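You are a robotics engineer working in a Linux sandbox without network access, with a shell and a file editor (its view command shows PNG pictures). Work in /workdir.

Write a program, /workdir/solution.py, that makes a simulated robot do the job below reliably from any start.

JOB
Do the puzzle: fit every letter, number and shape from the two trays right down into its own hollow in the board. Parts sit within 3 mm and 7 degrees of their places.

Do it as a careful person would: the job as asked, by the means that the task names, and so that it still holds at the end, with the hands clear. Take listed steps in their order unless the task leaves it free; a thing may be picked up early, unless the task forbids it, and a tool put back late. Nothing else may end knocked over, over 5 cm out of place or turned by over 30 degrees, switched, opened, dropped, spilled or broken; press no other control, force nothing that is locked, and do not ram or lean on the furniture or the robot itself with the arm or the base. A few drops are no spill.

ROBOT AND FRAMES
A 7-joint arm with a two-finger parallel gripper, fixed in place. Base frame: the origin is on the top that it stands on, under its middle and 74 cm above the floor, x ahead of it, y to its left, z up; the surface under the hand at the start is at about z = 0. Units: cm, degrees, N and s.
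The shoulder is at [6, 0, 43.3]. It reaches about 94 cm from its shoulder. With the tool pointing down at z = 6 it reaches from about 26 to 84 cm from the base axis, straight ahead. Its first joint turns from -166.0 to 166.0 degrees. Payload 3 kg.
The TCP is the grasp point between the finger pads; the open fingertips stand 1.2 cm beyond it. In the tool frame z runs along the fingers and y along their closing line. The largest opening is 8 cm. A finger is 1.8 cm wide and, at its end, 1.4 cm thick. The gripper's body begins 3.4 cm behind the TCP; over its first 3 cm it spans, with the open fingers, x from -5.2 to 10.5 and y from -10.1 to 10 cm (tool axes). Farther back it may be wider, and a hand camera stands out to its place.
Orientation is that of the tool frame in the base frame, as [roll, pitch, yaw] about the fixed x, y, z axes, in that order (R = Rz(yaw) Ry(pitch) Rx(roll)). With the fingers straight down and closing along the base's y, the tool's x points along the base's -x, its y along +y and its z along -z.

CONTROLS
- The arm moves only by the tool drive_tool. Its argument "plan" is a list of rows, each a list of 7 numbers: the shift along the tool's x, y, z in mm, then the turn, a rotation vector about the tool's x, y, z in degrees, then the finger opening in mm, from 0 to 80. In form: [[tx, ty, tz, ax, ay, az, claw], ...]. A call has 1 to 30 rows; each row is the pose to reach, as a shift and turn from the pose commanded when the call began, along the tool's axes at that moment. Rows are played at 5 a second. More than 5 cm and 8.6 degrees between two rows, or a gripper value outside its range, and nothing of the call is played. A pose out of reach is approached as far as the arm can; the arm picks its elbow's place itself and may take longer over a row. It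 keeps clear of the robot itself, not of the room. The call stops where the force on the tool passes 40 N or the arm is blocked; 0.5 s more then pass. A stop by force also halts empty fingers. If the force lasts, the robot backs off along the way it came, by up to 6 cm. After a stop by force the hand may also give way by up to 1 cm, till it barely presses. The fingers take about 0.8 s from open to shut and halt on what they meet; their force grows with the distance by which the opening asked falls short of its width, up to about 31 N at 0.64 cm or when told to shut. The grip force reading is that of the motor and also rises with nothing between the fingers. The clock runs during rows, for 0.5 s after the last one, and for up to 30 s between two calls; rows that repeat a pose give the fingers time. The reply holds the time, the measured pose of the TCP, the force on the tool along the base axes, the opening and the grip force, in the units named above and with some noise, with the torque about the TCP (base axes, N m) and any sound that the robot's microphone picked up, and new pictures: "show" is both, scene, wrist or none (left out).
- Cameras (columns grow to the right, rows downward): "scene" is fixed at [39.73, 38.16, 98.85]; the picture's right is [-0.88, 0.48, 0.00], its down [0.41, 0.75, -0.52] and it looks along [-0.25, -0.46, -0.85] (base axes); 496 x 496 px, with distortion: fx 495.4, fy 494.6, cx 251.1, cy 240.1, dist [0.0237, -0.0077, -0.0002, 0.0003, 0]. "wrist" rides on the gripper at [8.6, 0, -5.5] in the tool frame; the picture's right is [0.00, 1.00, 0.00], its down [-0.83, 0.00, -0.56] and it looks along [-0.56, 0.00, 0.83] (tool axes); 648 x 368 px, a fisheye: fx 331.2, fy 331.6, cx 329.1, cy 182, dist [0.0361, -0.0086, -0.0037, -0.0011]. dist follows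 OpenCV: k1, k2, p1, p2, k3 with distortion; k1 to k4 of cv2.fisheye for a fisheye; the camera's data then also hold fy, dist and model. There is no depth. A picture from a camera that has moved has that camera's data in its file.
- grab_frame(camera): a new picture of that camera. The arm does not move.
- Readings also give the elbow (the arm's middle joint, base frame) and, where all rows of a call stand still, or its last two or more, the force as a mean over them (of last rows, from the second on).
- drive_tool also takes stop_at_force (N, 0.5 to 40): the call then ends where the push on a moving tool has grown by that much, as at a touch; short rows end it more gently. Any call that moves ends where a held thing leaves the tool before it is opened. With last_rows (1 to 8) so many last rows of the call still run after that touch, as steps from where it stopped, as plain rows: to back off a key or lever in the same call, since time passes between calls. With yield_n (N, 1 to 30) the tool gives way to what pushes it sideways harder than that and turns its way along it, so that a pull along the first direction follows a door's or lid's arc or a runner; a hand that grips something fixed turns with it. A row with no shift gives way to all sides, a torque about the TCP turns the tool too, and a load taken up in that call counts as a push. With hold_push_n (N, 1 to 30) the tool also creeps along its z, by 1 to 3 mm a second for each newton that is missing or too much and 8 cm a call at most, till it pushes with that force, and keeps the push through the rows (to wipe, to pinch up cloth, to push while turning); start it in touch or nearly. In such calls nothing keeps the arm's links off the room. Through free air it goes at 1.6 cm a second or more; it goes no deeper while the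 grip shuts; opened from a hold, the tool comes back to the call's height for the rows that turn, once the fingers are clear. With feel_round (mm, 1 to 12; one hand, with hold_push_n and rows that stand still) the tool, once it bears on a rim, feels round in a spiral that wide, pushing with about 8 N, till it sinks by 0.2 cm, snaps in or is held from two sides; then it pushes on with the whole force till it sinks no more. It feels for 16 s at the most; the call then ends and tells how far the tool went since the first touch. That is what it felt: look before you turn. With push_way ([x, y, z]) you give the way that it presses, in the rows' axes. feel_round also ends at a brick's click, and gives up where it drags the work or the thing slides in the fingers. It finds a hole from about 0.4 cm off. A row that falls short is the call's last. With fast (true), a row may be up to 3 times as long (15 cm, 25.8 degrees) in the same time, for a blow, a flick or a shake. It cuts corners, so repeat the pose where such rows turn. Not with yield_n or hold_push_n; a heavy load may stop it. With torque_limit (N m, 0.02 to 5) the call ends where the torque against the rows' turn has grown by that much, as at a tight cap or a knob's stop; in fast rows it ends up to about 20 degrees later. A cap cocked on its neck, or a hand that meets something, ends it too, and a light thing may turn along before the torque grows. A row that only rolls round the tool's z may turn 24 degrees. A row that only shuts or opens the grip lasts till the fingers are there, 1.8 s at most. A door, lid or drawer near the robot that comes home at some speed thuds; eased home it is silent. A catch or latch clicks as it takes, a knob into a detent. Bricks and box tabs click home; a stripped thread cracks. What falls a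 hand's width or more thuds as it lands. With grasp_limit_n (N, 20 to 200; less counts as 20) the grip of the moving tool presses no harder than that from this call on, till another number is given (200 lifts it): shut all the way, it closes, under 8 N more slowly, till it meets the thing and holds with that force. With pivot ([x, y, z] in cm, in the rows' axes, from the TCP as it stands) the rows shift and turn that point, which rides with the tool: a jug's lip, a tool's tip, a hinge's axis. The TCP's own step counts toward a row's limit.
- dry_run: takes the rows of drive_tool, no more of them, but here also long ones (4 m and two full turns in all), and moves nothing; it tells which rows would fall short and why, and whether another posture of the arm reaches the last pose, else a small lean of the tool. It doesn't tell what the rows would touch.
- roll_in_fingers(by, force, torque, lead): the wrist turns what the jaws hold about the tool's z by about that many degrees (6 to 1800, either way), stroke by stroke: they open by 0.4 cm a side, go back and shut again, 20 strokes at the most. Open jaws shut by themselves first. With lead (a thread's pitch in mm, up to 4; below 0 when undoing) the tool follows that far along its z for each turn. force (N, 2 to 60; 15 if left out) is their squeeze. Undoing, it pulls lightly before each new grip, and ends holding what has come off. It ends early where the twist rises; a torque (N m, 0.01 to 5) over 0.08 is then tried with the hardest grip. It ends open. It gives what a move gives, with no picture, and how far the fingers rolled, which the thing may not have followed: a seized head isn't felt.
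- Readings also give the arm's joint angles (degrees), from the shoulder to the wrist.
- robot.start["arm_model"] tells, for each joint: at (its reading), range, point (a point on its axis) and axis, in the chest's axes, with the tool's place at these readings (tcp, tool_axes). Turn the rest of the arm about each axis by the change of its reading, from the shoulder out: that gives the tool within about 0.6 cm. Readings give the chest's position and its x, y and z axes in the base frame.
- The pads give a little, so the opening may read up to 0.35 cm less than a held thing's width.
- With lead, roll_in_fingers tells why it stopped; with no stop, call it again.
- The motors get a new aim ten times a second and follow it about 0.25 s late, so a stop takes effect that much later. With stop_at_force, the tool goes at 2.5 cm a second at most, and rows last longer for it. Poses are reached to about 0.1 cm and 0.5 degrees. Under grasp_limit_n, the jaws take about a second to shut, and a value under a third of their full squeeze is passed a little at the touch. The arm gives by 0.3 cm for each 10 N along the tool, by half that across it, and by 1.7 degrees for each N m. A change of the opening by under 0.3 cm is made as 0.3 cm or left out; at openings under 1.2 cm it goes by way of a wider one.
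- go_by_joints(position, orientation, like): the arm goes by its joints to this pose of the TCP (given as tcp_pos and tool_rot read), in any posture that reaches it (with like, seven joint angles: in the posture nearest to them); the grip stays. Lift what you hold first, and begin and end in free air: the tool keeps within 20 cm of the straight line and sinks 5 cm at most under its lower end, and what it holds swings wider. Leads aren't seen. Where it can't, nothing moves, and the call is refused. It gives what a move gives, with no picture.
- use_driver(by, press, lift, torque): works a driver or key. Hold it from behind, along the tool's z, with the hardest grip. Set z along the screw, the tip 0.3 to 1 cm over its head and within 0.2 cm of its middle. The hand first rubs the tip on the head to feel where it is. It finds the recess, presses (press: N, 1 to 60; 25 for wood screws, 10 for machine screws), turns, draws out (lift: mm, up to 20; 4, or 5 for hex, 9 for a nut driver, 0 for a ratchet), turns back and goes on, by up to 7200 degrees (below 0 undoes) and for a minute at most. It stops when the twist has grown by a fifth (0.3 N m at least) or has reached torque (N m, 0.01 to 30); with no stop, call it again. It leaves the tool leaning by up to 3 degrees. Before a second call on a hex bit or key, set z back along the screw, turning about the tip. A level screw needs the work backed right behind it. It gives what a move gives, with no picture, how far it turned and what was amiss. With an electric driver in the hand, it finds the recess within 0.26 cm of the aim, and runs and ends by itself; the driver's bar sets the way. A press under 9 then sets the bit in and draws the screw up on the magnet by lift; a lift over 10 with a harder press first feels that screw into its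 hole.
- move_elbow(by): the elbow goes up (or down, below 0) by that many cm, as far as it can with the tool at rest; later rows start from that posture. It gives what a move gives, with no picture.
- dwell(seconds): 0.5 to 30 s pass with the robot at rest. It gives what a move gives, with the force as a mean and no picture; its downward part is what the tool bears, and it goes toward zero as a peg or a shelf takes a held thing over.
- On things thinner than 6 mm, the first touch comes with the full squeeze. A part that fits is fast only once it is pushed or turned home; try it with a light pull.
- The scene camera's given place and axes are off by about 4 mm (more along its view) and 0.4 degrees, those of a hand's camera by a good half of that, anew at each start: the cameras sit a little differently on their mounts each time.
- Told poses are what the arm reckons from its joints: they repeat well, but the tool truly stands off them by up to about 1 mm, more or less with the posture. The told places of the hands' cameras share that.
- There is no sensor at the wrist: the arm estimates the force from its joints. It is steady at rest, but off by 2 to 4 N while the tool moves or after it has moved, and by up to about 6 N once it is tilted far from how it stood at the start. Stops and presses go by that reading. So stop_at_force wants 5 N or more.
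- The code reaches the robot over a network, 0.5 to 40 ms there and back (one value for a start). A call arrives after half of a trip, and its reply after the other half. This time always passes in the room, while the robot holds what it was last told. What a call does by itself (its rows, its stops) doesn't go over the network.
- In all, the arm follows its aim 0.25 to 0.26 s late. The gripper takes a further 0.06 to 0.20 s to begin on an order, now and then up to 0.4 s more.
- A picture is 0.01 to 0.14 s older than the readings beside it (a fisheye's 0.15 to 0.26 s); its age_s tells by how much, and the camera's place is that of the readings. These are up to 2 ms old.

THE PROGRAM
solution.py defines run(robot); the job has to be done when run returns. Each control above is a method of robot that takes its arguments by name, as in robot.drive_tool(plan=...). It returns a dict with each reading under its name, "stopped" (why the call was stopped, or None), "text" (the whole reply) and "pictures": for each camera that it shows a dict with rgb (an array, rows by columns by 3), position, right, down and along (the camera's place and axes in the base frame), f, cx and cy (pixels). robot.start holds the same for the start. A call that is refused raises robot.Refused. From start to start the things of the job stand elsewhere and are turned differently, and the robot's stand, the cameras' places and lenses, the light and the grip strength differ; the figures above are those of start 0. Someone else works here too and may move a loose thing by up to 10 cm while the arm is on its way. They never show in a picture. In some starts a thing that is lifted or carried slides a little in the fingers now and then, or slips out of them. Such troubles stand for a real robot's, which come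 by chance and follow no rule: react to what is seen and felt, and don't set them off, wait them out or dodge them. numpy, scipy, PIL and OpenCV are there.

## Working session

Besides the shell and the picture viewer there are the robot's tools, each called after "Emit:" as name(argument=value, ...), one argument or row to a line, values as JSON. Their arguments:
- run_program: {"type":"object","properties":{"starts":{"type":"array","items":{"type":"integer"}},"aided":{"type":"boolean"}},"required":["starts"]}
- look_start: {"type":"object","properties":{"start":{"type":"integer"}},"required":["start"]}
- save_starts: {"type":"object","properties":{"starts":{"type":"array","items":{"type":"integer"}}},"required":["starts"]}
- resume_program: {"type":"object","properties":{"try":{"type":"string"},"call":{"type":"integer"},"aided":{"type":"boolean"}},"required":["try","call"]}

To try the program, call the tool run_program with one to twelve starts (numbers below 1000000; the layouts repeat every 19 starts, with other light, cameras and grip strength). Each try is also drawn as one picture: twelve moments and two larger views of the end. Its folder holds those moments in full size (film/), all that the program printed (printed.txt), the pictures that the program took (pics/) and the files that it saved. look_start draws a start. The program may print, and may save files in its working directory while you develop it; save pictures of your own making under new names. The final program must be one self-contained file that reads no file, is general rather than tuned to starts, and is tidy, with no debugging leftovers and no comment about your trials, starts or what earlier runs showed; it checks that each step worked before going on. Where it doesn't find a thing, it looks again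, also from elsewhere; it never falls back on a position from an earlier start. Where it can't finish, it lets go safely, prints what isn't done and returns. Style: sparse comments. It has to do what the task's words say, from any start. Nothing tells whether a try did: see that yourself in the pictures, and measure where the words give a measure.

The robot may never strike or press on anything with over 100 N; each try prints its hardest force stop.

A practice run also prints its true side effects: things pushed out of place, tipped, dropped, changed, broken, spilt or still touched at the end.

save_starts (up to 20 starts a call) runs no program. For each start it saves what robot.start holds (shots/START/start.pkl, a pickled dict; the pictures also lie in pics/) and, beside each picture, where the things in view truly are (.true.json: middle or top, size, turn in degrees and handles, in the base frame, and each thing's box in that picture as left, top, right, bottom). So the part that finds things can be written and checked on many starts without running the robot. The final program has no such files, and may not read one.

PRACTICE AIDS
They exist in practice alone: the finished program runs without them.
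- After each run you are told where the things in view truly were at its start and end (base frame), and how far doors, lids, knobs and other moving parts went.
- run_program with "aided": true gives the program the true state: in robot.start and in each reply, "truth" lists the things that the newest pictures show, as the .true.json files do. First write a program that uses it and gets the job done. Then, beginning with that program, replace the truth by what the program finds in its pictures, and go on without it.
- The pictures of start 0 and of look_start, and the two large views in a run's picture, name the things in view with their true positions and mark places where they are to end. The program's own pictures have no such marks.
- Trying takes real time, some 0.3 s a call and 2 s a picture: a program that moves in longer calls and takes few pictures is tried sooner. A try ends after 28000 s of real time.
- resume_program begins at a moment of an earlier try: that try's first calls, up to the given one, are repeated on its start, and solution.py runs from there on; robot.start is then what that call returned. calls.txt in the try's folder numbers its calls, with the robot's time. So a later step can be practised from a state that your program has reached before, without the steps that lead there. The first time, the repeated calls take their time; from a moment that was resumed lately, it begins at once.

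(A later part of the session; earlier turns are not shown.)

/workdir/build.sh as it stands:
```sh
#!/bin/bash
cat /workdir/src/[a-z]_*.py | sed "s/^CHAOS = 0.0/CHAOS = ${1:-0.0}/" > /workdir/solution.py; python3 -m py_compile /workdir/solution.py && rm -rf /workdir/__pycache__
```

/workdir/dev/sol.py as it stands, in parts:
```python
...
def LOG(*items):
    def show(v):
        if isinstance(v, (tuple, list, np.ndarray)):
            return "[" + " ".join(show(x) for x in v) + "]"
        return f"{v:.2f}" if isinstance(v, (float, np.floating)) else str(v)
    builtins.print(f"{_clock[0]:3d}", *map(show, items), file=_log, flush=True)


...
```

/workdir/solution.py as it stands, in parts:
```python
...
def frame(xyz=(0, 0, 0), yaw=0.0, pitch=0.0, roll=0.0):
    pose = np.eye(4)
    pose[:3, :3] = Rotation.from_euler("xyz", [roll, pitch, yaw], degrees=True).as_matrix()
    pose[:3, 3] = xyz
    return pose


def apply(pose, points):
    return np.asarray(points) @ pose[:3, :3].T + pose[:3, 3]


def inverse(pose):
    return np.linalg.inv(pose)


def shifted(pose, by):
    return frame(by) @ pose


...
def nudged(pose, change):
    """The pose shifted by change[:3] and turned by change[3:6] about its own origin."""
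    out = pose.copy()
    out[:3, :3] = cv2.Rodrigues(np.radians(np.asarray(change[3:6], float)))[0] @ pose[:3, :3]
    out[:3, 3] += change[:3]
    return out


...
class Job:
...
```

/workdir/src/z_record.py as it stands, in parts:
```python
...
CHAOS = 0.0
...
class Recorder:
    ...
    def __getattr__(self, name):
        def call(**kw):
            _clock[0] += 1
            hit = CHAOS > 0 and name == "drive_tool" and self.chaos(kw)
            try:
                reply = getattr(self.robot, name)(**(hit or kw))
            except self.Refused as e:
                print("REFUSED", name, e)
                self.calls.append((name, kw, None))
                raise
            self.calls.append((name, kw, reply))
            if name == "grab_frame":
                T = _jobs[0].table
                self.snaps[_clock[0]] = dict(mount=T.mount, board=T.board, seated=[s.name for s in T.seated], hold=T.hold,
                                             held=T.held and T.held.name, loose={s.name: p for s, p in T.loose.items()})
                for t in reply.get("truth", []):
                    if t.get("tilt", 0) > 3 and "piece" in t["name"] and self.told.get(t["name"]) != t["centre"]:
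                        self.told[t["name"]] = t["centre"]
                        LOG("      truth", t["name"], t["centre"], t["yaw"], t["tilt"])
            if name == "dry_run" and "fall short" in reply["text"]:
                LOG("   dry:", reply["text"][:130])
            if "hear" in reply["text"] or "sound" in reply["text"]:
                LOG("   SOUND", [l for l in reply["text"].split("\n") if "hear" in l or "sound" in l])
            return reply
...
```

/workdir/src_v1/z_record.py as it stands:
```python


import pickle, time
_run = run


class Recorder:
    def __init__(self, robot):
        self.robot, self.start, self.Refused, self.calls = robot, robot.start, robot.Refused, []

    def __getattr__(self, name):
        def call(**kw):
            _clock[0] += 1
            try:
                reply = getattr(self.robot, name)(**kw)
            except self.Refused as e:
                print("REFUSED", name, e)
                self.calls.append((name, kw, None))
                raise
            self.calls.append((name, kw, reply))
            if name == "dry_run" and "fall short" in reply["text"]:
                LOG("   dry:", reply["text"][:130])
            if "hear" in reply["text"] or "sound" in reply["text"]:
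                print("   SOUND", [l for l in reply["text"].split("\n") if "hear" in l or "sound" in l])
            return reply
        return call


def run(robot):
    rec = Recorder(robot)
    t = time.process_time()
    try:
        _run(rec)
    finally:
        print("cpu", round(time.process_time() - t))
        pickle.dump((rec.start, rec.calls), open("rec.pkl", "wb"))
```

```bash
cd /workdir; cp solution.py dev/final_v1.py; cat >> src/z_record.py <<'E'


if CHAOS == 0.001:
    _do, _count = Job.do_piece, []

    def _moved(self, shape):
        T = self.table
        if shape.name not in _count:
            _count.append(shape.name)
            n = len(_count)
            if n in (2, 7) and shape in T.loose:
                side = T.board[:3, 0] * (-1 if n == 2 else 1)
                T.loose[shape] = nudged(T.loose[shape], [*(side * (5 if n == 2 else -3) + T.board[:3, 1] * (-3 if n == 2 else 8)), 0, 0, 40])
                LOG("CHAOS piece moved", shape.name)
            if n == 5:
                sign = np.sign(apply(inverse(T.board), T.loose[shape][:3, 3])[0])
                for s, p in list(T.loose.items()):
                    if np.sign(apply(inverse(T.board), p[:3, 3])[0]) == sign:
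                        T.loose[s] = shifted(p, T.board[:3, 1] * 7)
                LOG("CHAOS tray moved")
            if n in (3, 9, 11, 13):
                by = {3: (0, 8, 10), 9: (2, 6, -12), 11: (0.7, 0.5, 0), 13: (0, 4, 5)}[n]
                T.board = T.board @ frame((*by[:2], 0), by[2])
                LOG("CHAOS board moved", by)
        return _do(self, shape)

    Job.do_piece = _moved
E
sed -i 's/hit = CHAOS > 0 and/hit = CHAOS > 0.01 and/' src/z_record.py; bash build.sh 0.001; grep -n "^CHAOS" solution.py
```

```text
1555:CHAOS = 0.001
```

Emit:
run_program(
  starts=[204,208],
  aided=true,
)

```text
start 204: the program ran to its end; ended at 474 s after 401 calls; force stops 0; side effects: none; picture: runs/014_start204/film.png
truly, at the start (base frame, cm): puzzle board middle [32.7, 8.5, 0.8], turned -91.0 degrees; capital a piece middle [22.5, -19.3, 1.5], turned -70.0 degrees; capital b piece middle [28.6, 34.1, 1.5], turned -126.0 degrees; capital c piece middle [30.4, -30.2, 1.5], turned -42.0 degrees; small a piece middle [36.9, 34.6, 1.5], turned -105.0 degrees; small b piece middle [39.7, -20.4, 1.5], turned -61.0 degrees; small c piece middle [19.2, 46.2, 1.5], turned -146.0 degrees; number one piece middle [39.0, -30.9, 1.5], turned -79.0 degrees; number two piece middle [37.1, 48.0, 1.5], turned -115.0 degrees; number three piece middle [31.1, -19.9, 1.5], turned -50.0 degrees; circle piece middle [19.8, 35.7, 1.5], turned -88.0 degrees; triangle piece middle [28.8, 48.0, 1.5], turned -67.0 degrees; square piece middle [21.8, -29.6, 1.5], turned -125.0 degrees; star piece middle [33.3, 41.1, 1.5], turned -76.0 degrees; right puzzle tray middle [30.7, -25.0, 0.8], turned -94.0 degrees; green lead middle [29.1, -44.0, 0.3]
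truly, at the end (base frame, cm): puzzle board middle [32.7, 8.5, 0.8], turned -91.0 degrees; capital a piece middle [40.3, 22.0, 2.0], turned -91.0 degrees; capital b piece middle [40.2, 15.3, 2.0], turned -90.0 degrees; capital c piece middle [40.1, 8.7, 2.0], turned -90.0 degrees; small a piece middle [32.3, 22.1, 2.0], turned -91.0 degrees; small b piece middle [32.8, 15.5, 2.0], turned -90.0 degrees; small c piece middle [32.2, 8.9, 2.0], turned -91.0 degrees; number one piece middle [25.5, 22.0, 2.0], turned -90.0 degrees; number two piece middle [25.5, 15.6, 2.0], turned -91.0 degrees; number three piece middle [25.4, 8.9, 2.0], turned -90.0 degrees; circle piece middle [36.7, 1.9, 2.0], turned -163.0 degrees; triangle piece middle [36.6, -5.0, 2.0], turned -91.0 degrees; square piece middle [28.7, 1.9, 2.0], turned -91.0 degrees; star piece middle [28.4, -5.1, 2.0], turned -163.0 degrees; right puzzle tray middle [30.7, -25.0, 0.8], turned -94.0 degrees
2: it does not lie where it was seen
square: it does not lie where it was seen
All pieces are in their hollows.
cpu 33

start 208: the program ran to its end; ended at 497 s after 411 calls; force stops 0; side effects: none; picture: runs/014_start208/film.png
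truly, at the start (base frame, cm): puzzle board middle [33.0, -7.1, 0.8], turned -136.0 degrees; capital a piece middle [9.4, -22.0, 1.5], turned -111.0 degrees; capital b piece middle [52.3, 10.9, 1.5], turned -179.0 degrees; capital c piece middle [8.1, -35.4, 1.5], turned -83.0 degrees; small a piece middle [57.7, 4.7, 1.5], turned -158.0 degrees; small b piece middle [21.5, -34.2, 1.5], turned -102.0 degrees; small c piece middle [56.2, 25.8, 1.5], turned 161.0 degrees; number one piece middle [14.1, -41.6, 1.5], turned -120.0 degrees; number two piece middle [68.5, 12.8, 1.5], turned -168.0 degrees; number three piece middle [15.5, -28.2, 1.5], turned -91.0 degrees; circle piece middle [48.2, 18.9, 1.5], turned -141.0 degrees; triangle piece middle [63.4, 19.3, 1.5], turned -120.0 degrees; square piece middle [2.0, -29.3, 1.5], turned -166.0 degrees; star piece middle [60.7, 11.5, 1.5], turned -129.0 degrees; right puzzle tray middle [11.8, -31.7, 0.8], turned -135.0 degrees
truly, at the end (base frame, cm): puzzle board middle [33.0, -7.1, 0.8], turned -136.0 degrees; capital a piece middle [47.9, -3.0, 2.0], turned -136.0 degrees; capital b piece middle [43.1, -7.7, 2.0], turned -136.0 degrees; capital c piece middle [38.3, -12.2, 2.0], turned -137.0 degrees; small a piece middle [42.4, 2.7, 2.0], turned -137.0 degrees; small b piece middle [38.0, -2.2, 2.0], turned -136.0 degrees; small c piece middle [32.9, -6.4, 2.0], turned -137.0 degrees; number one piece middle [37.6, 7.6, 2.0], turned -137.0 degrees; number two piece middle [32.9, 3.1, 2.0], turned -136.0 degrees; number three piece middle [28.1, -1.6, 2.0], turned -137.0 degrees; circle piece middle [31.0, -14.6, 2.0], turned 159.0 degrees; triangle piece middle [26.0, -19.3, 2.0], turned -136.0 degrees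; square piece middle [25.4, -8.8, 2.0], turned -137.0 degrees; star piece middle [20.6, -13.5, 2.0], turned -136.0 degrees; left puzzle tray middle [57.6, 15.2, 0.8], turned -141.0 degrees
2: it does not lie where it was seen
square: it does not lie where it was seen
C: it needs another grip
All pieces are in their hollows.
cpu 36
```

```bash
cd /workdir; python3 dev/final.py; cmp solution.py dev/final_v1.py && echo same; md5sum solution.py
```

```text
unused globally ['_', '__init__', 'run']
undefined []
1514 lines
same
e545661e492125bc469ce3b8c6d80dc0  solution.py
```

Emit:
run_program(
  starts=[300,301,302,303,304,305,306,307,308,309,310,311],
)

```text
start 300: the program ran to its end; ended at 401 s after 338 calls; force stops 0; side effects: none; picture: runs/015_start300/film.png
truly, at the start (base frame, cm): puzzle board middle [34.6, -8.7, 0.8], turned -135.0 degrees; capital a piece middle [9.3, -23.1, 1.5], turned -118.0 degrees; capital b piece middle [53.0, 10.6, 1.5], turned -176.0 degrees; capital c piece middle [8.1, -34.3, 1.5], turned 14.0 degrees; small a piece middle [58.6, 4.6, 1.5], turned -155.0 degrees; small b piece middle [20.0, -36.6, 1.5], turned -109.0 degrees; small c piece middle [56.3, 25.6, 1.5], turned 164.0 degrees; number one piece middle [11.8, -43.1, 1.5], turned -127.0 degrees; number two piece middle [69.1, 13.1, 1.5], turned -165.0 degrees; number three piece middle [14.6, -29.9, 1.5], turned -98.0 degrees; circle piece middle [48.6, 18.4, 1.5], turned -138.0 degrees; triangle piece middle [63.8, 19.4, 1.5], turned -117.0 degrees; square piece middle [1.1, -29.6, 1.5], turned -173.0 degrees; star piece middle [61.4, 11.6, 1.5], turned -126.0 degrees; right puzzle tray middle [10.6, -33.1, 0.8], turned -142.0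 degrees; green lead middle [-3.5, -44.6, 0.3]
truly, at the end (base frame, cm): puzzle board middle [34.6, -8.7, 0.8], turned -135.0 degrees; capital a piece middle [49.4, -4.2, 2.0], turned -135.0 degrees; capital b piece middle [44.7, -9.1, 2.0], turned -135.0 degrees; capital c piece middle [40.1, -13.7, 2.0], turned -135.0 degrees; small a piece middle [43.8, 1.4, 2.0], turned -135.0 degrees; small b piece middle [39.5, -3.6, 2.0], turned -135.0 degrees; small c piece middle [34.5, -7.9, 2.0], turned -135.0 degrees; number one piece middle [38.8, 6.1, 2.0], turned -135.0 degrees; number two piece middle [34.3, 1.5, 2.0], turned -135.0 degrees; number three piece middle [29.5, -3.2, 2.0], turned -135.0 degrees; circle piece middle [32.7, -16.2, 2.0], turned 170.0 degrees; triangle piece middle [27.9, -21.0, 2.0], turned -135.0 degrees; square piece middle [27.1, -10.6, 2.0], turned -135.0 degrees; star piece middle [22.3, -15.4, 2.0], turned -135.0 degrees; right puzzle tray middle [10.6, -33.1, 0.8], turned -142.0 degrees
All pieces are in their hollows.

start 301: the program ran to its end; ended at 448 s after 365 calls; force stops 0; side effects: none; picture: runs/015_start301/film.png
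truly, at the start (base frame, cm): puzzle board middle [33.7, -6.8, 0.8], turned -133.0 degrees; capital a piece middle [6.3, -21.2, 1.5], turned -105.0 degrees; capital b piece middle [53.1, 9.3, 1.5], turned -173.0 degrees; capital c piece middle [6.4, -34.7, 1.5], turned -77.0 degrees; small a piece middle [59.1, 3.6, 1.5], turned -152.0 degrees; small b piece middle [19.6, -32.1, 1.5], turned -96.0 degrees; small c piece middle [55.5, 24.5, 1.5], turned 167.0 degrees; number one piece middle [13.0, -40.2, 1.5], turned -114.0 degrees; number two piece middle [69.0, 12.7, 1.5], turned -162.0 degrees; number three piece middle [11.7, -29.2, 1.5], turned 44.0 degrees; circle piece middle [48.2, 16.8, 1.5], turned -135.0 degrees; triangle piece middle [63.3, 18.7, 1.5], turned -114.0 degrees; square piece middle [-0.3, -29.3, 1.5], turned -160.0 degrees; star piece middle [61.4, 10.8, 1.5], turned -123.0 degrees; right puzzle tray middle [9.7, -30.7, 0.8], turned -129.0 degrees
truly, at the end (base frame, cm): puzzle board middle [33.7, -6.8, 0.8], turned -133.0 degrees; capital a piece middle [48.4, -2.0, 2.0], turned -133.0 degrees; capital b piece middle [43.8, -6.8, 2.0], turned -133.0 degrees; capital c piece middle [39.4, -11.6, 2.0], turned -133.0 degrees; small a piece middle [42.6, 3.5, 2.0], turned -133.0 degrees; small b piece middle [38.5, -1.8, 2.0], turned -133.0 degrees; small c piece middle [33.6, -6.1, 2.0], turned -134.0 degrees; number one piece middle [37.6, 8.1, 2.0], turned -133.0 degrees; number two piece middle [33.1, 3.4, 2.0], turned -133.0 degrees; number three piece middle [28.6, -1.6, 2.0], turned -133.0 degrees; circle piece middle [32.1, -14.4, 2.0], turned -179.0 degrees; triangle piece middle [27.5, -19.3, 2.0], turned -133.0 degrees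; square piece middle [26.2, -8.9, 2.0], turned -133.0 degrees; star piece middle [21.7, -13.9, 2.0], turned -134.0 degrees; left puzzle tray middle [58.0, 14.1, 0.8], turned -135.0 degrees; yellow plug middle [61.1, 36.0, 0.6], turned -135.0 degrees
All pieces are in their hollows.

start 302: the program ran to its end; ended at 426 s after 354 calls; force stops 0; side effects: none; picture: runs/015_start302/film.png
truly, at the start (base frame, cm): puzzle board middle [34.2, -10.3, 0.8], turned -135.0 degrees; capital a piece middle [8.8, -23.6, 1.5], turned -109.0 degrees; capital b piece middle [52.3, 10.5, 1.5], turned -175.0 degrees; capital c piece middle [9.7, -33.6, 1.5], turned 52.0 degrees; small a piece middle [58.1, 4.6, 1.5], turned -154.0 degrees; small b piece middle [21.3, -35.3, 1.5], turned -100.0 degrees; small c piece middle [55.2, 25.6, 1.5], turned 165.0 degrees; number one piece middle [14.2, -43.0, 1.5], turned -118.0 degrees; number two piece middle [68.3, 13.4, 1.5], turned -164.0 degrees; number three piece middle [15.0, -29.5, 1.5], turned -89.0 degrees; circle piece middle [47.7, 18.2, 1.5], turned -137.0 degrees; triangle piece middle [62.9, 19.5, 1.5], turned -116.0 degrees; square piece middle [1.7, -31.2, 1.5], turned -164.0 degrees; star piece middle [60.7, 11.7, 1.5], turned -125.0 degrees; left puzzle tray middle [57.4, 15.2, 0.8], turned -137.0 degrees
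truly, at the end (base frame, cm): puzzle board middle [34.2, -10.3, 0.8], turned -135.0 degrees; capital a piece middle [49.0, -5.8, 2.0], turned -135.0 degrees; capital b piece middle [44.3, -10.7, 2.0], turned -134.0 degrees; capital c piece middle [39.7, -15.3, 2.0], turned -135.0 degrees; small a piece middle [43.3, -0.3, 2.0], turned -135.0 degrees; small b piece middle [39.1, -5.4, 2.0], turned -135.0 degrees; small c piece middle [34.1, -9.6, 2.0], turned -135.0 degrees; number one piece middle [38.4, 4.5, 2.0], turned -135.0 degrees; number two piece middle [33.8, -0.2, 2.0], turned -134.0 degrees; number three piece middle [29.2, -5.0, 2.0], turned -135.0 degrees; circle piece middle [32.4, -17.9, 2.0], turned 164.0 degrees; triangle piece middle [27.7, -22.7, 2.0], turned -135.0 degrees; square piece middle [26.7, -12.2, 2.0], turned -135.0 degrees; star piece middle [21.7, -17.1, 2.0], turned 153.0 degrees; left puzzle tray middle [57.4, 15.2, 0.8], turned -137.0 degrees
3: it slipped out of the fingers
All pieces are in their hollows.

start 303: the program ran to its end; ended at 468 s after 401 calls; force stops 0; side effects: none; picture: runs/015_start303/film.png
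truly, at the start (base frame, cm): puzzle board middle [33.0, -7.1, 0.8], turned -136.0 degrees; capital a piece middle [9.4, -22.0, 1.5], turned -111.0 degrees; capital b piece middle [52.3, 10.9, 1.5], turned -179.0 degrees; capital c piece middle [8.1, -35.4, 1.5], turned -83.0 degrees; small a piece middle [57.7, 4.7, 1.5], turned -158.0 degrees; small b piece middle [21.5, -34.2, 1.5], turned -102.0 degrees; small c piece middle [56.2, 25.8, 1.5], turned 161.0 degrees; number one piece middle [14.1, -41.6, 1.5], turned -120.0 degrees; number two piece middle [68.5, 12.8, 1.5], turned -168.0 degrees; number three piece middle [15.5, -28.2, 1.5], turned -91.0 degrees; circle piece middle [48.2, 18.9, 1.5], turned -141.0 degrees; triangle piece middle [63.4, 19.3, 1.5], turned -120.0 degrees; square piece middle [2.0, -29.3, 1.5], turned -166.0 degrees; star piece middle [60.7, 11.5, 1.5], turned -129.0 degrees; left puzzle tray middle [57.6, 15.2, 0.8], turned -141.0 degrees; yellow lead middle [70.1, 28.9, 0.3]
truly, at the end (base frame, cm): puzzle board middle [33.0, -7.1, 0.8], turned -136.0 degrees; capital a piece middle [47.9, -3.1, 2.0], turned -136.0 degrees; capital b piece middle [43.1, -7.8, 2.0], turned -136.0 degrees; capital c piece middle [38.4, -12.2, 2.0], turned -137.0 degrees; small a piece middle [42.4, 2.7, 2.0], turned -137.0 degrees; small b piece middle [38.1, -2.3, 2.0], turned -136.0 degrees; small c piece middle [32.9, -6.4, 2.0], turned -137.0 degrees; number one piece middle [37.6, 7.6, 2.0], turned -136.0 degrees; number two piece middle [32.9, 3.0, 2.0], turned -136.0 degrees; number three piece middle [28.0, -1.6, 2.0], turned -136.0 degrees; circle piece middle [30.9, -14.6, 2.0], turned 161.0 degrees; triangle piece middle [26.0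, -19.3, 2.0], turned -136.0 degrees; square piece middle [25.4, -8.8, 2.0], turned -137.0 degrees; star piece middle [20.6, -13.6, 2.0], turned -136.0 degrees; left puzzle tray middle [57.6, 15.2, 0.8], turned -141.0 degrees; yellow plug middle [61.1, 36.0, 0.6], turned -135.0 degrees
star: it slipped out of the fingers
All pieces are in their hollows.

start 304: the program ran to its end; ended at 470 s after 383 calls; force stops 0; side effects: none; picture: runs/015_start304/film.png
truly, at the start (base frame, cm): puzzle board middle [27.2, -21.8, 0.8], turned -86.0 degrees; capital a piece middle [22.5, -49.8, 1.5], turned -67.0 degrees; capital b piece middle [31.0, 4.2, 1.5], turned -128.0 degrees; capital c piece middle [30.9, -60.4, 1.5], turned -39.0 degrees; small a piece middle [39.2, 4.4, 1.5], turned -107.0 degrees; small b piece middle [39.7, -50.2, 1.5], turned -58.0 degrees; small c piece middle [21.9, 16.5, 1.5], turned -148.0 degrees; number one piece middle [39.5, -60.7, 1.5], turned -76.0 degrees; number two piece middle [39.8, 17.8, 1.5], turned -117.0 degrees; number three piece middle [31.2, -50.1, 1.5], turned -47.0 degrees; circle piece middle [22.2, 6.0, 1.5], turned -90.0 degrees; triangle piece middle [31.6, 18.0, 1.5], turned -69.0 degrees; square piece middle [22.3, -60.2, 1.5], turned -122.0 degrees; star piece middle [35.8, 11.1, 1.5], turned -78.0 degrees; left puzzle tray middle [31.0, 11.0, 0.8], turned -90.0 degrees
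truly, at the end (base frame, cm): puzzle board middle [27.2, -21.8, 0.8], turned -86.0 degrees; capital a piece middle [33.6, -7.6, 2.0], turned -86.0 degrees; capital b piece middle [34.1, -14.3, 2.0], turned -85.0 degrees; capital c piece middle [34.6, -20.9, 2.0], turned -86.0 degrees; small a piece middle [25.6, -8.3, 2.0], turned -85.0 degrees; small b piece middle [26.6, -14.8, 2.0], turned -85.0 degrees; small c piece middle [26.6, -21.4, 2.0], turned -86.0 degrees; number one piece middle [18.8, -8.9, 2.0], turned -86.0 degrees; number two piece middle [19.3, -15.4, 2.0], turned -87.0 degrees; number three piece middle [19.8, -22.0, 2.0], turned -86.0 degrees; circle piece middle [31.7, -28.1, 2.0], turned -157.0 degrees; triangle piece middle [31.3, -35.5, 2.0], turned 154.0 degrees; square piece middle [23.7, -28.6, 2.0], turned -176.0 degrees; star piece middle [23.8, -35.6, 2.0], turned 130.0 degrees; right puzzle tray middle [31.0, -55.2, 0.8], turned -91.0 degrees
1: it needs another grip
All pieces are in their hollows.

start 305: the program ran to its end; ended at 436 s after 371 calls; force stops 0; side effects: none; picture: runs/015_start305/film.png
truly, at the start (base frame, cm): puzzle board middle [24.3, 12.7, 0.8], turned -89.0 degrees; capital a piece middle [16.8, -14.7, 1.5], turned -70.0 degrees; capital b piece middle [25.1, 39.8, 1.5], turned -133.0 degrees; capital c piece middle [24.6, -25.7, 1.5], turned -42.0 degrees; small a piece middle [33.3, 39.4, 1.5], turned -112.0 degrees; small b piece middle [33.9, -16.0, 1.5], turned -61.0 degrees; small c piece middle [17.1, 52.9, 1.5], turned -153.0 degrees; number one piece middle [33.2, -26.5, 1.5], turned -79.0 degrees; number two piece middle [35.0, 52.7, 1.5], turned -122.0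 degrees; number three piece middle [25.4, -15.4, 1.5], turned -50.0 degrees; circle piece middle [16.5, 42.4, 1.5], turned -95.0 degrees; triangle piece middle [26.8, 53.6, 1.5], turned -74.0 degrees; square piece middle [16.0, -25.1, 1.5], turned -125.0 degrees; star piece middle [30.5, 46.3, 1.5], turned -83.0 degrees
truly, at the end (base frame, cm): puzzle board middle [24.3, 12.7, 0.8], turned -89.0 degrees; capital a piece middle [31.4, 26.4, 2.0], turned -89.0 degrees; capital b piece middle [31.6, 19.8, 2.0], turned -88.0 degrees; capital c piece middle [31.7, 13.2, 2.0], turned -90.0 degrees; small a piece middle [23.4, 26.3, 2.0], turned -89.0 degrees; small b piece middle [24.1, 19.8, 2.0], turned -89.0 degrees; small c piece middle [23.6, 13.1, 2.0], turned -89.0 degrees; number one piece middle [16.6, 26.0, 2.0], turned -89.0 degrees; number two piece middle [16.7, 19.6, 2.0], turned -89.0 degrees; number three piece middle [16.9, 12.8, 2.0], turned -89.0 degrees; circle piece middle [28.4, 6.2, 2.0], turned -158.0 degrees; triangle piece middle [27.6, -1.2, 2.0], turned 151.0 degrees; square piece middle [20.4, 5.9, 2.0], turned -89.0 degrees; star piece middle [20.6, -0.7, 2.0], turned -89.0 degrees; left puzzle tray middle [25.7, 46.7, 0.8], turned -95.0 degrees
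square: it slipped out of the fingers
square: it does not lie where it was seen
All pieces are in their hollows.

start 306: the program ran to its end; ended at 433 s after 360 calls; force stops 0; side effects: none; picture: runs/015_start306/film.png
truly, at the start (base frame, cm): puzzle board middle [33.6, 8.3, 0.8], turned -94.0 degrees; capital a piece middle [22.4, -19.7, 1.5], turned -70.0 degrees; capital b piece middle [28.8, 34.3, 1.5], turned -130.0 degrees; capital c piece middle [30.3, -30.6, 1.5], turned -42.0 degrees; small a piece middle [37.0, 34.2, 1.5], turned -109.0 degrees; small b piece middle [39.5, -20.8, 1.5], turned -61.0 degrees; small c piece middle [20.2, 47.1, 1.5], turned -150.0 degrees; number one piece middle [38.9, -31.3, 1.5], turned -79.0 degrees; number two piece middle [38.1, 47.6, 1.5], turned -119.0 degrees; number three piece middle [31.0, -20.3, 1.5], turned -50.0 degrees; circle piece middle [20.1, 36.5, 1.5], turned -92.0 degrees; triangle piece middle [29.9, 48.2, 1.5], turned -71.0 degrees; square piece middle [21.7, -30.0, 1.5], turned -125.0 degrees; star piece middle [33.9, 41.0, 1.5], turned -80.0 degrees
truly, at the end (base frame, cm): puzzle board middle [33.6, 8.3, 0.8], turned -94.0 degrees; capital a piece middle [41.9, 21.4, 2.0], turned -94.0 degrees; capital b piece middle [41.5, 14.7, 2.0], turned -93.0 degrees; capital c piece middle [41.0, 8.1, 2.0], turned -94.0 degrees; small a piece middle [33.9, 21.9, 2.0], turned -94.0 degrees; small b piece middle [34.1, 15.3, 2.0], turned -93.0 degrees; small c piece middle [33.0, 8.8, 2.0], turned -94.0 degrees; number one piece middle [27.1, 22.2, 2.0], turned -94.0 degrees; number two piece middle [26.7, 15.8, 2.0], turned -94.0 degrees; number three piece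 middle [26.2, 9.1, 2.0], turned -94.0 degrees; circle piece middle [37.1, 1.4, 2.0], turned -167.0 degrees; triangle piece middle [36.7, -5.4, 2.0], turned -94.0 degrees; square piece middle [29.1, 2.0, 2.0], turned -94.0 degrees; star piece middle [28.5, -4.9, 2.0], turned -166.0 degrees; left puzzle tray middle [29.1, 41.2, 0.8], turned -92.0 degrees
All pieces are in their hollows.

start 307: the program ran to its end; ended at 434 s after 364 calls; force stops 0; side effects: none; picture: runs/015_start307/film.png
truly, at the start (base frame, cm): puzzle board middle [34.6, -9.8, 0.8], turned -136.0 degrees; capital a piece middle [8.2, -21.6, 1.5], turned -112.0 degrees; capital b piece middle [52.7, 9.9, 1.5], turned -173.0 degrees; capital c piece middle [6.6, -35.1, 1.5], turned -84.0 degrees; small a piece middle [58.7, 4.2, 1.5], turned -152.0 degrees; small b piece middle [20.1, -34.1, 1.5], turned -103.0 degrees; small c piece middle [55.1, 25.1, 1.5], turned 167.0 degrees; number one piece middle [12.5, -41.4, 1.5], turned -121.0 degrees; number two piece middle [68.6, 13.3, 1.5], turned -162.0 degrees; number three piece middle [11.1, -28.2, 1.5], turned -49.0 degrees; circle piece middle [47.9, 17.4, 1.5], turned -135.0 degrees; triangle piece middle [63.0, 19.3, 1.5], turned -114.0 degrees; square piece middle [0.7, -28.8, 1.5], turned -167.0 degrees; star piece middle [61.0, 11.3, 1.5], turned -123.0 degrees; right puzzle tray middle [10.4, -31.5, 0.8], turned -136.0 degrees; green lead middle [-3.5, -44.6, 0.3]
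truly, at the end (base frame, cm): puzzle board middle [34.6, -9.8, 0.8], turned -136.0 degrees; capital a piece middle [49.6, -5.7, 2.0], turned -137.0 degrees; capital b piece middle [44.8, -10.4, 2.0], turned -135.0 degrees; capital c piece middle [40.1, -14.9, 2.0], turned -137.0 degrees; small a piece middle [44.0, 0.0, 2.0], turned -136.0 degrees; small b piece middle [39.8, -4.9, 2.0], turned -135.0 degrees; small c piece middle [34.6, -9.1, 2.0], turned -137.0 degrees; number one piece middle [39.2, 5.0, 2.0], turned -136.0 degrees; number two piece middle [34.5, 0.3, 2.0], turned -136.0 degrees; number three piece middle [29.7, -4.2, 2.0], turned -136.0 degrees; circle piece middle [32.7, -17.2, 2.0], turned 168.0 degrees; triangle piece middle [27.8, -22.0, 2.0], turned -136.0 degrees; square piece middle [27.1, -11.5, 2.0], turned -136.0 degrees; star piece middle [22.2, -16.2, 2.0], turned -136.0 degrees; left puzzle tray middle [57.6, 14.7, 0.8], turned -135.0 degrees
All pieces are in their hollows.

start 308: the program ran to its end; ended at 424 s after 348 calls; force stops 0; side effects: none; picture: runs/015_start308/film.png
truly, at the start (base frame, cm): puzzle board middle [37.5, 1.3, 0.8], turned -132.0 degrees; capital a piece middle [16.0, -15.7, 1.5], turned -111.0 degrees; capital b piece middle [59.3, 17.7, 1.5], turned -168.0 degrees; capital c piece middle [14.7, -29.1, 1.5], turned -83.0 degrees; small a piece middle [65.8, 12.6, 1.5], turned -147.0 degrees; small b piece middle [28.1, -27.8, 1.5], turned -102.0 degrees; small c piece middle [60.3, 33.0, 1.5], turned 172.0 degrees; number one piece middle [20.7, -35.3, 1.5], turned -120.0 degrees; number two piece middle [74.8, 22.6, 1.5], turned -157.0 degrees; number three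 piece middle [22.1, -21.9, 1.5], turned -91.0 degrees; circle piece middle [53.7, 24.8, 1.5], turned -130.0 degrees; triangle piece middle [68.6, 28.0, 1.5], turned -109.0 degrees; square piece middle [8.6, -23.1, 1.5], turned -166.0 degrees; star piece middle [67.4, 20.0, 1.5], turned -118.0 degrees; right puzzle tray middle [18.4, -25.5, 0.8], turned -135.0 degrees; green lead middle [3.6, -37.6, 0.3]
truly, at the end (base frame, cm): puzzle board middle [37.5, 1.3, 0.8], turned -132.0 degrees; capital a piece middle [52.2, 6.4, 2.0], turned -132.0 degrees; capital b piece middle [47.7, 1.5, 2.0], turned -132.0 degrees; capital c piece middle [43.3, -3.3, 2.0], turned -133.0 degrees; small a piece middle [46.3, 11.8, 2.0], turned -132.0 degrees; small b piece middle [42.3, 6.5, 2.0], turned -132.0 degrees; small c piece middle [37.3, 2.1, 2.0], turned -133.0 degrees; number one piece middle [41.2, 16.2, 2.0], turned -133.0 degrees; number two piece middle [36.8, 11.5, 2.0], turned -132.0 degrees; number three piece middle [32.3, 6.5, 2.0], turned -132.0 degrees; circle piece middle [36.0, -6.3, 2.0], turned -172.0 degrees; triangle piece middle [31.5, -11.3, 2.0], turned -132.0 degrees; square piece middle [30.1, -0.9, 2.0], turned -132.0 degrees; star piece middle [25.3, -6.0, 2.0], turned 156.0 degrees; right puzzle tray middle [18.4, -25.5, 0.8], turned -135.0 degrees
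All pieces are in their hollows.

start 309: the program ran to its end; ended at 441 s after 364 calls; force stops 0; side effects: none; picture: runs/015_start309/film.png
truly, at the start (base frame, cm): puzzle board middle [25.2, 8.2, 0.8], turned -92.0 degrees; capital a piece middle [20.9, -18.9, 1.5], turned -69.0 degrees; capital b piece middle [30.9, 34.2, 1.5], turned -128.0 degrees; capital c piece middle [29.0, -29.8, 1.5], turned -41.0 degrees; small a piece middle [39.2, 34.4, 1.5], turned -107.0 degrees; small b piece middle [38.0, -19.8, 1.5], turned -60.0 degrees; small c piece middle [21.9, 46.5, 1.5], turned -148.0 degrees; number one piece middle [37.6, -30.3, 1.5], turned -78.0 degrees; number two piece middle [39.8, 47.8, 1.5], turned -117.0 degrees; number three piece middle [29.5, -19.4, 1.5], turned -49.0 degrees; circle piece middle [22.2, 36.0, 1.5], turned -90.0 degrees; triangle piece middle [31.5, 48.0, 1.5], turned -69.0 degrees; square piece middle [20.4, -29.3, 1.5], turned -124.0 degrees; star piece middle [35.8, 41.1, 1.5], turned -78.0 degrees; right puzzle tray middle [29.2, -24.6, 0.8], turned -93.0 degrees; green lead middle [29.1, -44.0, 0.3]
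truly, at the end (base frame, cm): puzzle board middle [25.2, 8.2, 0.8], turned -92.0 degrees; capital a piece middle [33.1, 21.6, 2.0], turned -92.0 degrees; capital b piece middle [32.8, 14.9, 2.0], turned -91.0 degrees; capital c piece middle [32.6, 8.4, 2.0], turned -92.0 degrees; small a piece middle [25.1, 21.9, 2.0], turned -93.0 degrees; small b piece middle [25.4, 15.3, 2.0], turned -92.0 degrees; small c piece middle [24.7, 8.7, 2.0], turned -92.0 degrees; number one piece middle [18.3, 22.0, 2.0], turned -92.0 degrees; number two piece middle [18.0, 15.5, 2.0], turned -91.0 degrees; number three piece middle [17.8, 8.8, 2.0], turned -92.0 degrees; circle piece middle [29.0, 1.5, 2.0], turned -150.0 degrees; triangle piece middle [27.8, -5.9, 2.0], turned 148.0 degrees; square piece middle [21.0, 1.8, 2.0], turned -92.0 degrees; star piece middle [20.6, -5.3, 2.0], turned -164.0 degrees; left puzzle tray middle [31.0, 41.0, 0.8], turned -90.0 degrees; yellow plug middle [17.7, 58.7, 0.6], turned -90.0 degrees
All pieces are in their hollows.

start 310: the program ran to its end; ended at 393 s after 327 calls; force stops 0; side effects: none; picture: runs/015_start310/film.png
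truly, at the start (base frame, cm): puzzle board middle [33.5, -6.9, 0.8], turned -136.0 degrees; capital a piece middle [8.9, -22.8, 1.5], turned -111.0 degrees; capital b piece middle [53.1, 9.3, 1.5], turned -173.0 degrees; capital c piece middle [7.6, -36.2, 1.5], turned -83.0 degrees; small a piece middle [59.1, 3.6, 1.5], turned -152.0 degrees; small b piece middle [21.1, -34.9, 1.5], turned -102.0 degrees; small c piece middle [55.5, 24.5, 1.5], turned 167.0 degrees; number one piece middle [13.7, -42.4, 1.5], turned -120.0 degrees; number two piece middle [69.0, 12.7, 1.5], turned -162.0 degrees; number three piece middle [15.0, -28.9, 1.5], turned -91.0 degrees; circle piece middle [48.2, 16.8, 1.5], turned -135.0 degrees; triangle piece middle [63.3, 18.7, 1.5], turned -114.0 degrees; square piece middle [1.6, -30.1, 1.5], turned -166.0 degrees; star piece middle [61.4, 10.8, 1.5], turned -123.0 degrees; left puzzle tray middle [58.0, 14.1, 0.8], turned -135.0 degrees
truly, at the end (base frame, cm): puzzle board middle [33.5, -6.9, 0.8], turned -136.0 degrees; capital a piece middle [48.4, -3.0, 2.0], turned -137.0 degrees; capital b piece middle [43.7, -7.5, 2.0], turned -136.0 degrees; capital c piece middle [39.0, -12.0, 2.0], turned -137.0 degrees; small a piece middle [43.0, 2.8, 2.0], turned -136.0 degrees; small b piece middle [38.6, -2.1, 2.0], turned -136.0 degrees; small c piece middle [33.4, -6.2, 2.0], turned -137.0 degrees; number one piece middle [38.2, 7.8, 2.0], turned -137.0 degrees; number two piece middle [33.5, 3.3, 2.0], turned -136.0 degrees; number three piece middle [28.6, -1.3, 2.0], turned -137.0 degrees; circle piece middle [31.5, -14.4, 2.0], turned 168.0 degrees; triangle piece middle [26.6, -19.0, 2.0], turned -137.0 degrees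; square piece middle [26.0, -8.6, 2.0], turned -136.0 degrees; star piece middle [20.9, -13.3, 2.0], turned 152.0 degrees; left puzzle tray middle [58.0, 14.1, 0.8], turned -135.0 degrees; yellow plug middle [61.1, 36.1, 0.6], turned -135.0 degrees
All pieces are in their hollows.

start 311: the program ran to its end; ended at 446 s after 364 calls; force stops 0; side effects: none; picture: runs/015_start311/film.png
truly, at the start (base frame, cm): puzzle board middle [36.9, -10.9, 0.8], turned -134.0 degrees; capital a piece middle [8.0, -22.1, 1.5], turned -116.0 degrees; capital b piece middle [51.5, 10.4, 1.5], turned -174.0 degrees; capital c piece middle [5.6, -35.3, 1.5], turned -88.0 degrees; small a piece middle [57.4, 4.7, 1.5], turned -153.0 degrees; small b piece middle [19.1, -35.2, 1.5], turned -107.0 degrees; small c piece middle [54.0, 25.5, 1.5], turned 166.0 degrees; number one piece middle [11.1, -42.0, 1.5], turned -125.0 degrees; number two piece middle [67.4, 13.7, 1.5], turned -163.0 degrees; number three piece middle [13.6, -28.7, 1.5], turned -96.0 degrees; circle piece middle [46.7, 18.0, 1.5], turned -136.0 degrees; triangle piece middle [61.8, 19.7, 1.5], turned -115.0 degrees; square piece middle [0.1, -28.7, 1.5], turned -171.0 degrees; star piece middle [59.8, 11.8, 1.5], turned -124.0 degrees; left puzzle tray middle [56.4, 15.2, 0.8], turned -136.0 degrees
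truly, at the end (base frame, cm): puzzle board middle [36.9, -10.9, 0.8], turned -134.0 degrees; capital a piece middle [51.6, -6.1, 2.0], turned -134.0 degrees; capital b piece middle [47.0, -11.0, 2.0], turned -132.0 degrees; capital c piece middle [42.4, -15.7, 2.0], turned -133.0 degrees; small a piece middle [45.8, -0.7, 2.0], turned -134.0 degrees; small b piece middle [41.8, -5.8, 2.0], turned -133.0 degrees; small c piece middle [36.8, -10.2, 2.0], turned -134.0 degrees; number one piece middle [40.8, 4.0, 2.0], turned -134.0 degrees; number two piece middle [36.4, -0.7, 2.0], turned -133.0 degrees; number three piece middle [31.7, -5.5, 2.0], turned -134.0 degrees; circle piece middle [35.2, -18.4, 2.0], turned 165.0 degrees; triangle piece middle [30.6, -23.4, 2.0], turned -134.0 degrees; square piece middle [29.4, -12.9, 2.0], turned -134.0 degrees; star piece middle [24.4, -17.8, 2.0], turned 154.0 degrees; left puzzle tray middle [56.4, 15.2, 0.8], turned -136.0 degrees
All pieces are in their hollows.
```

```bash
cd /workdir; md5sum solution.py dev/final_v1.py; wc -l solution.py; ls runs | tail -20; ls dev
```

```text
e545661e492125bc469ce3b8c6d80dc0  solution.py
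e545661e492125bc469ce3b8c6d80dc0  dev/final_v1.py
1514 solution.py
012_start204
012_start205
012_start207
012_start208
013_start192
013_start193
014_start204
014_start208
015_start300
015_start301
015_start302
015_start303
015_start304
015_start305
015_start306
015_start307
015_start308
015_start309
015_start310
015_start311
base.py
calbench.py
cam.py
cases.pkl
cases.py
col.pkl
col.py
dropgen.py
drops.pkl
droptest.py
ed.py
edgetest.py
final.py
final_v1.py
fit.pkl
fitshapes.py
glare.py
heldbench.py
lib.py
log.txt
plantest.py
rec.py
rests.py
scenes0.png
scenes1.png
searchbench.py
sol.py
stat.sh
t.png
t.py
t2.png
t2.py
wrists0.png
wrists1.png
```

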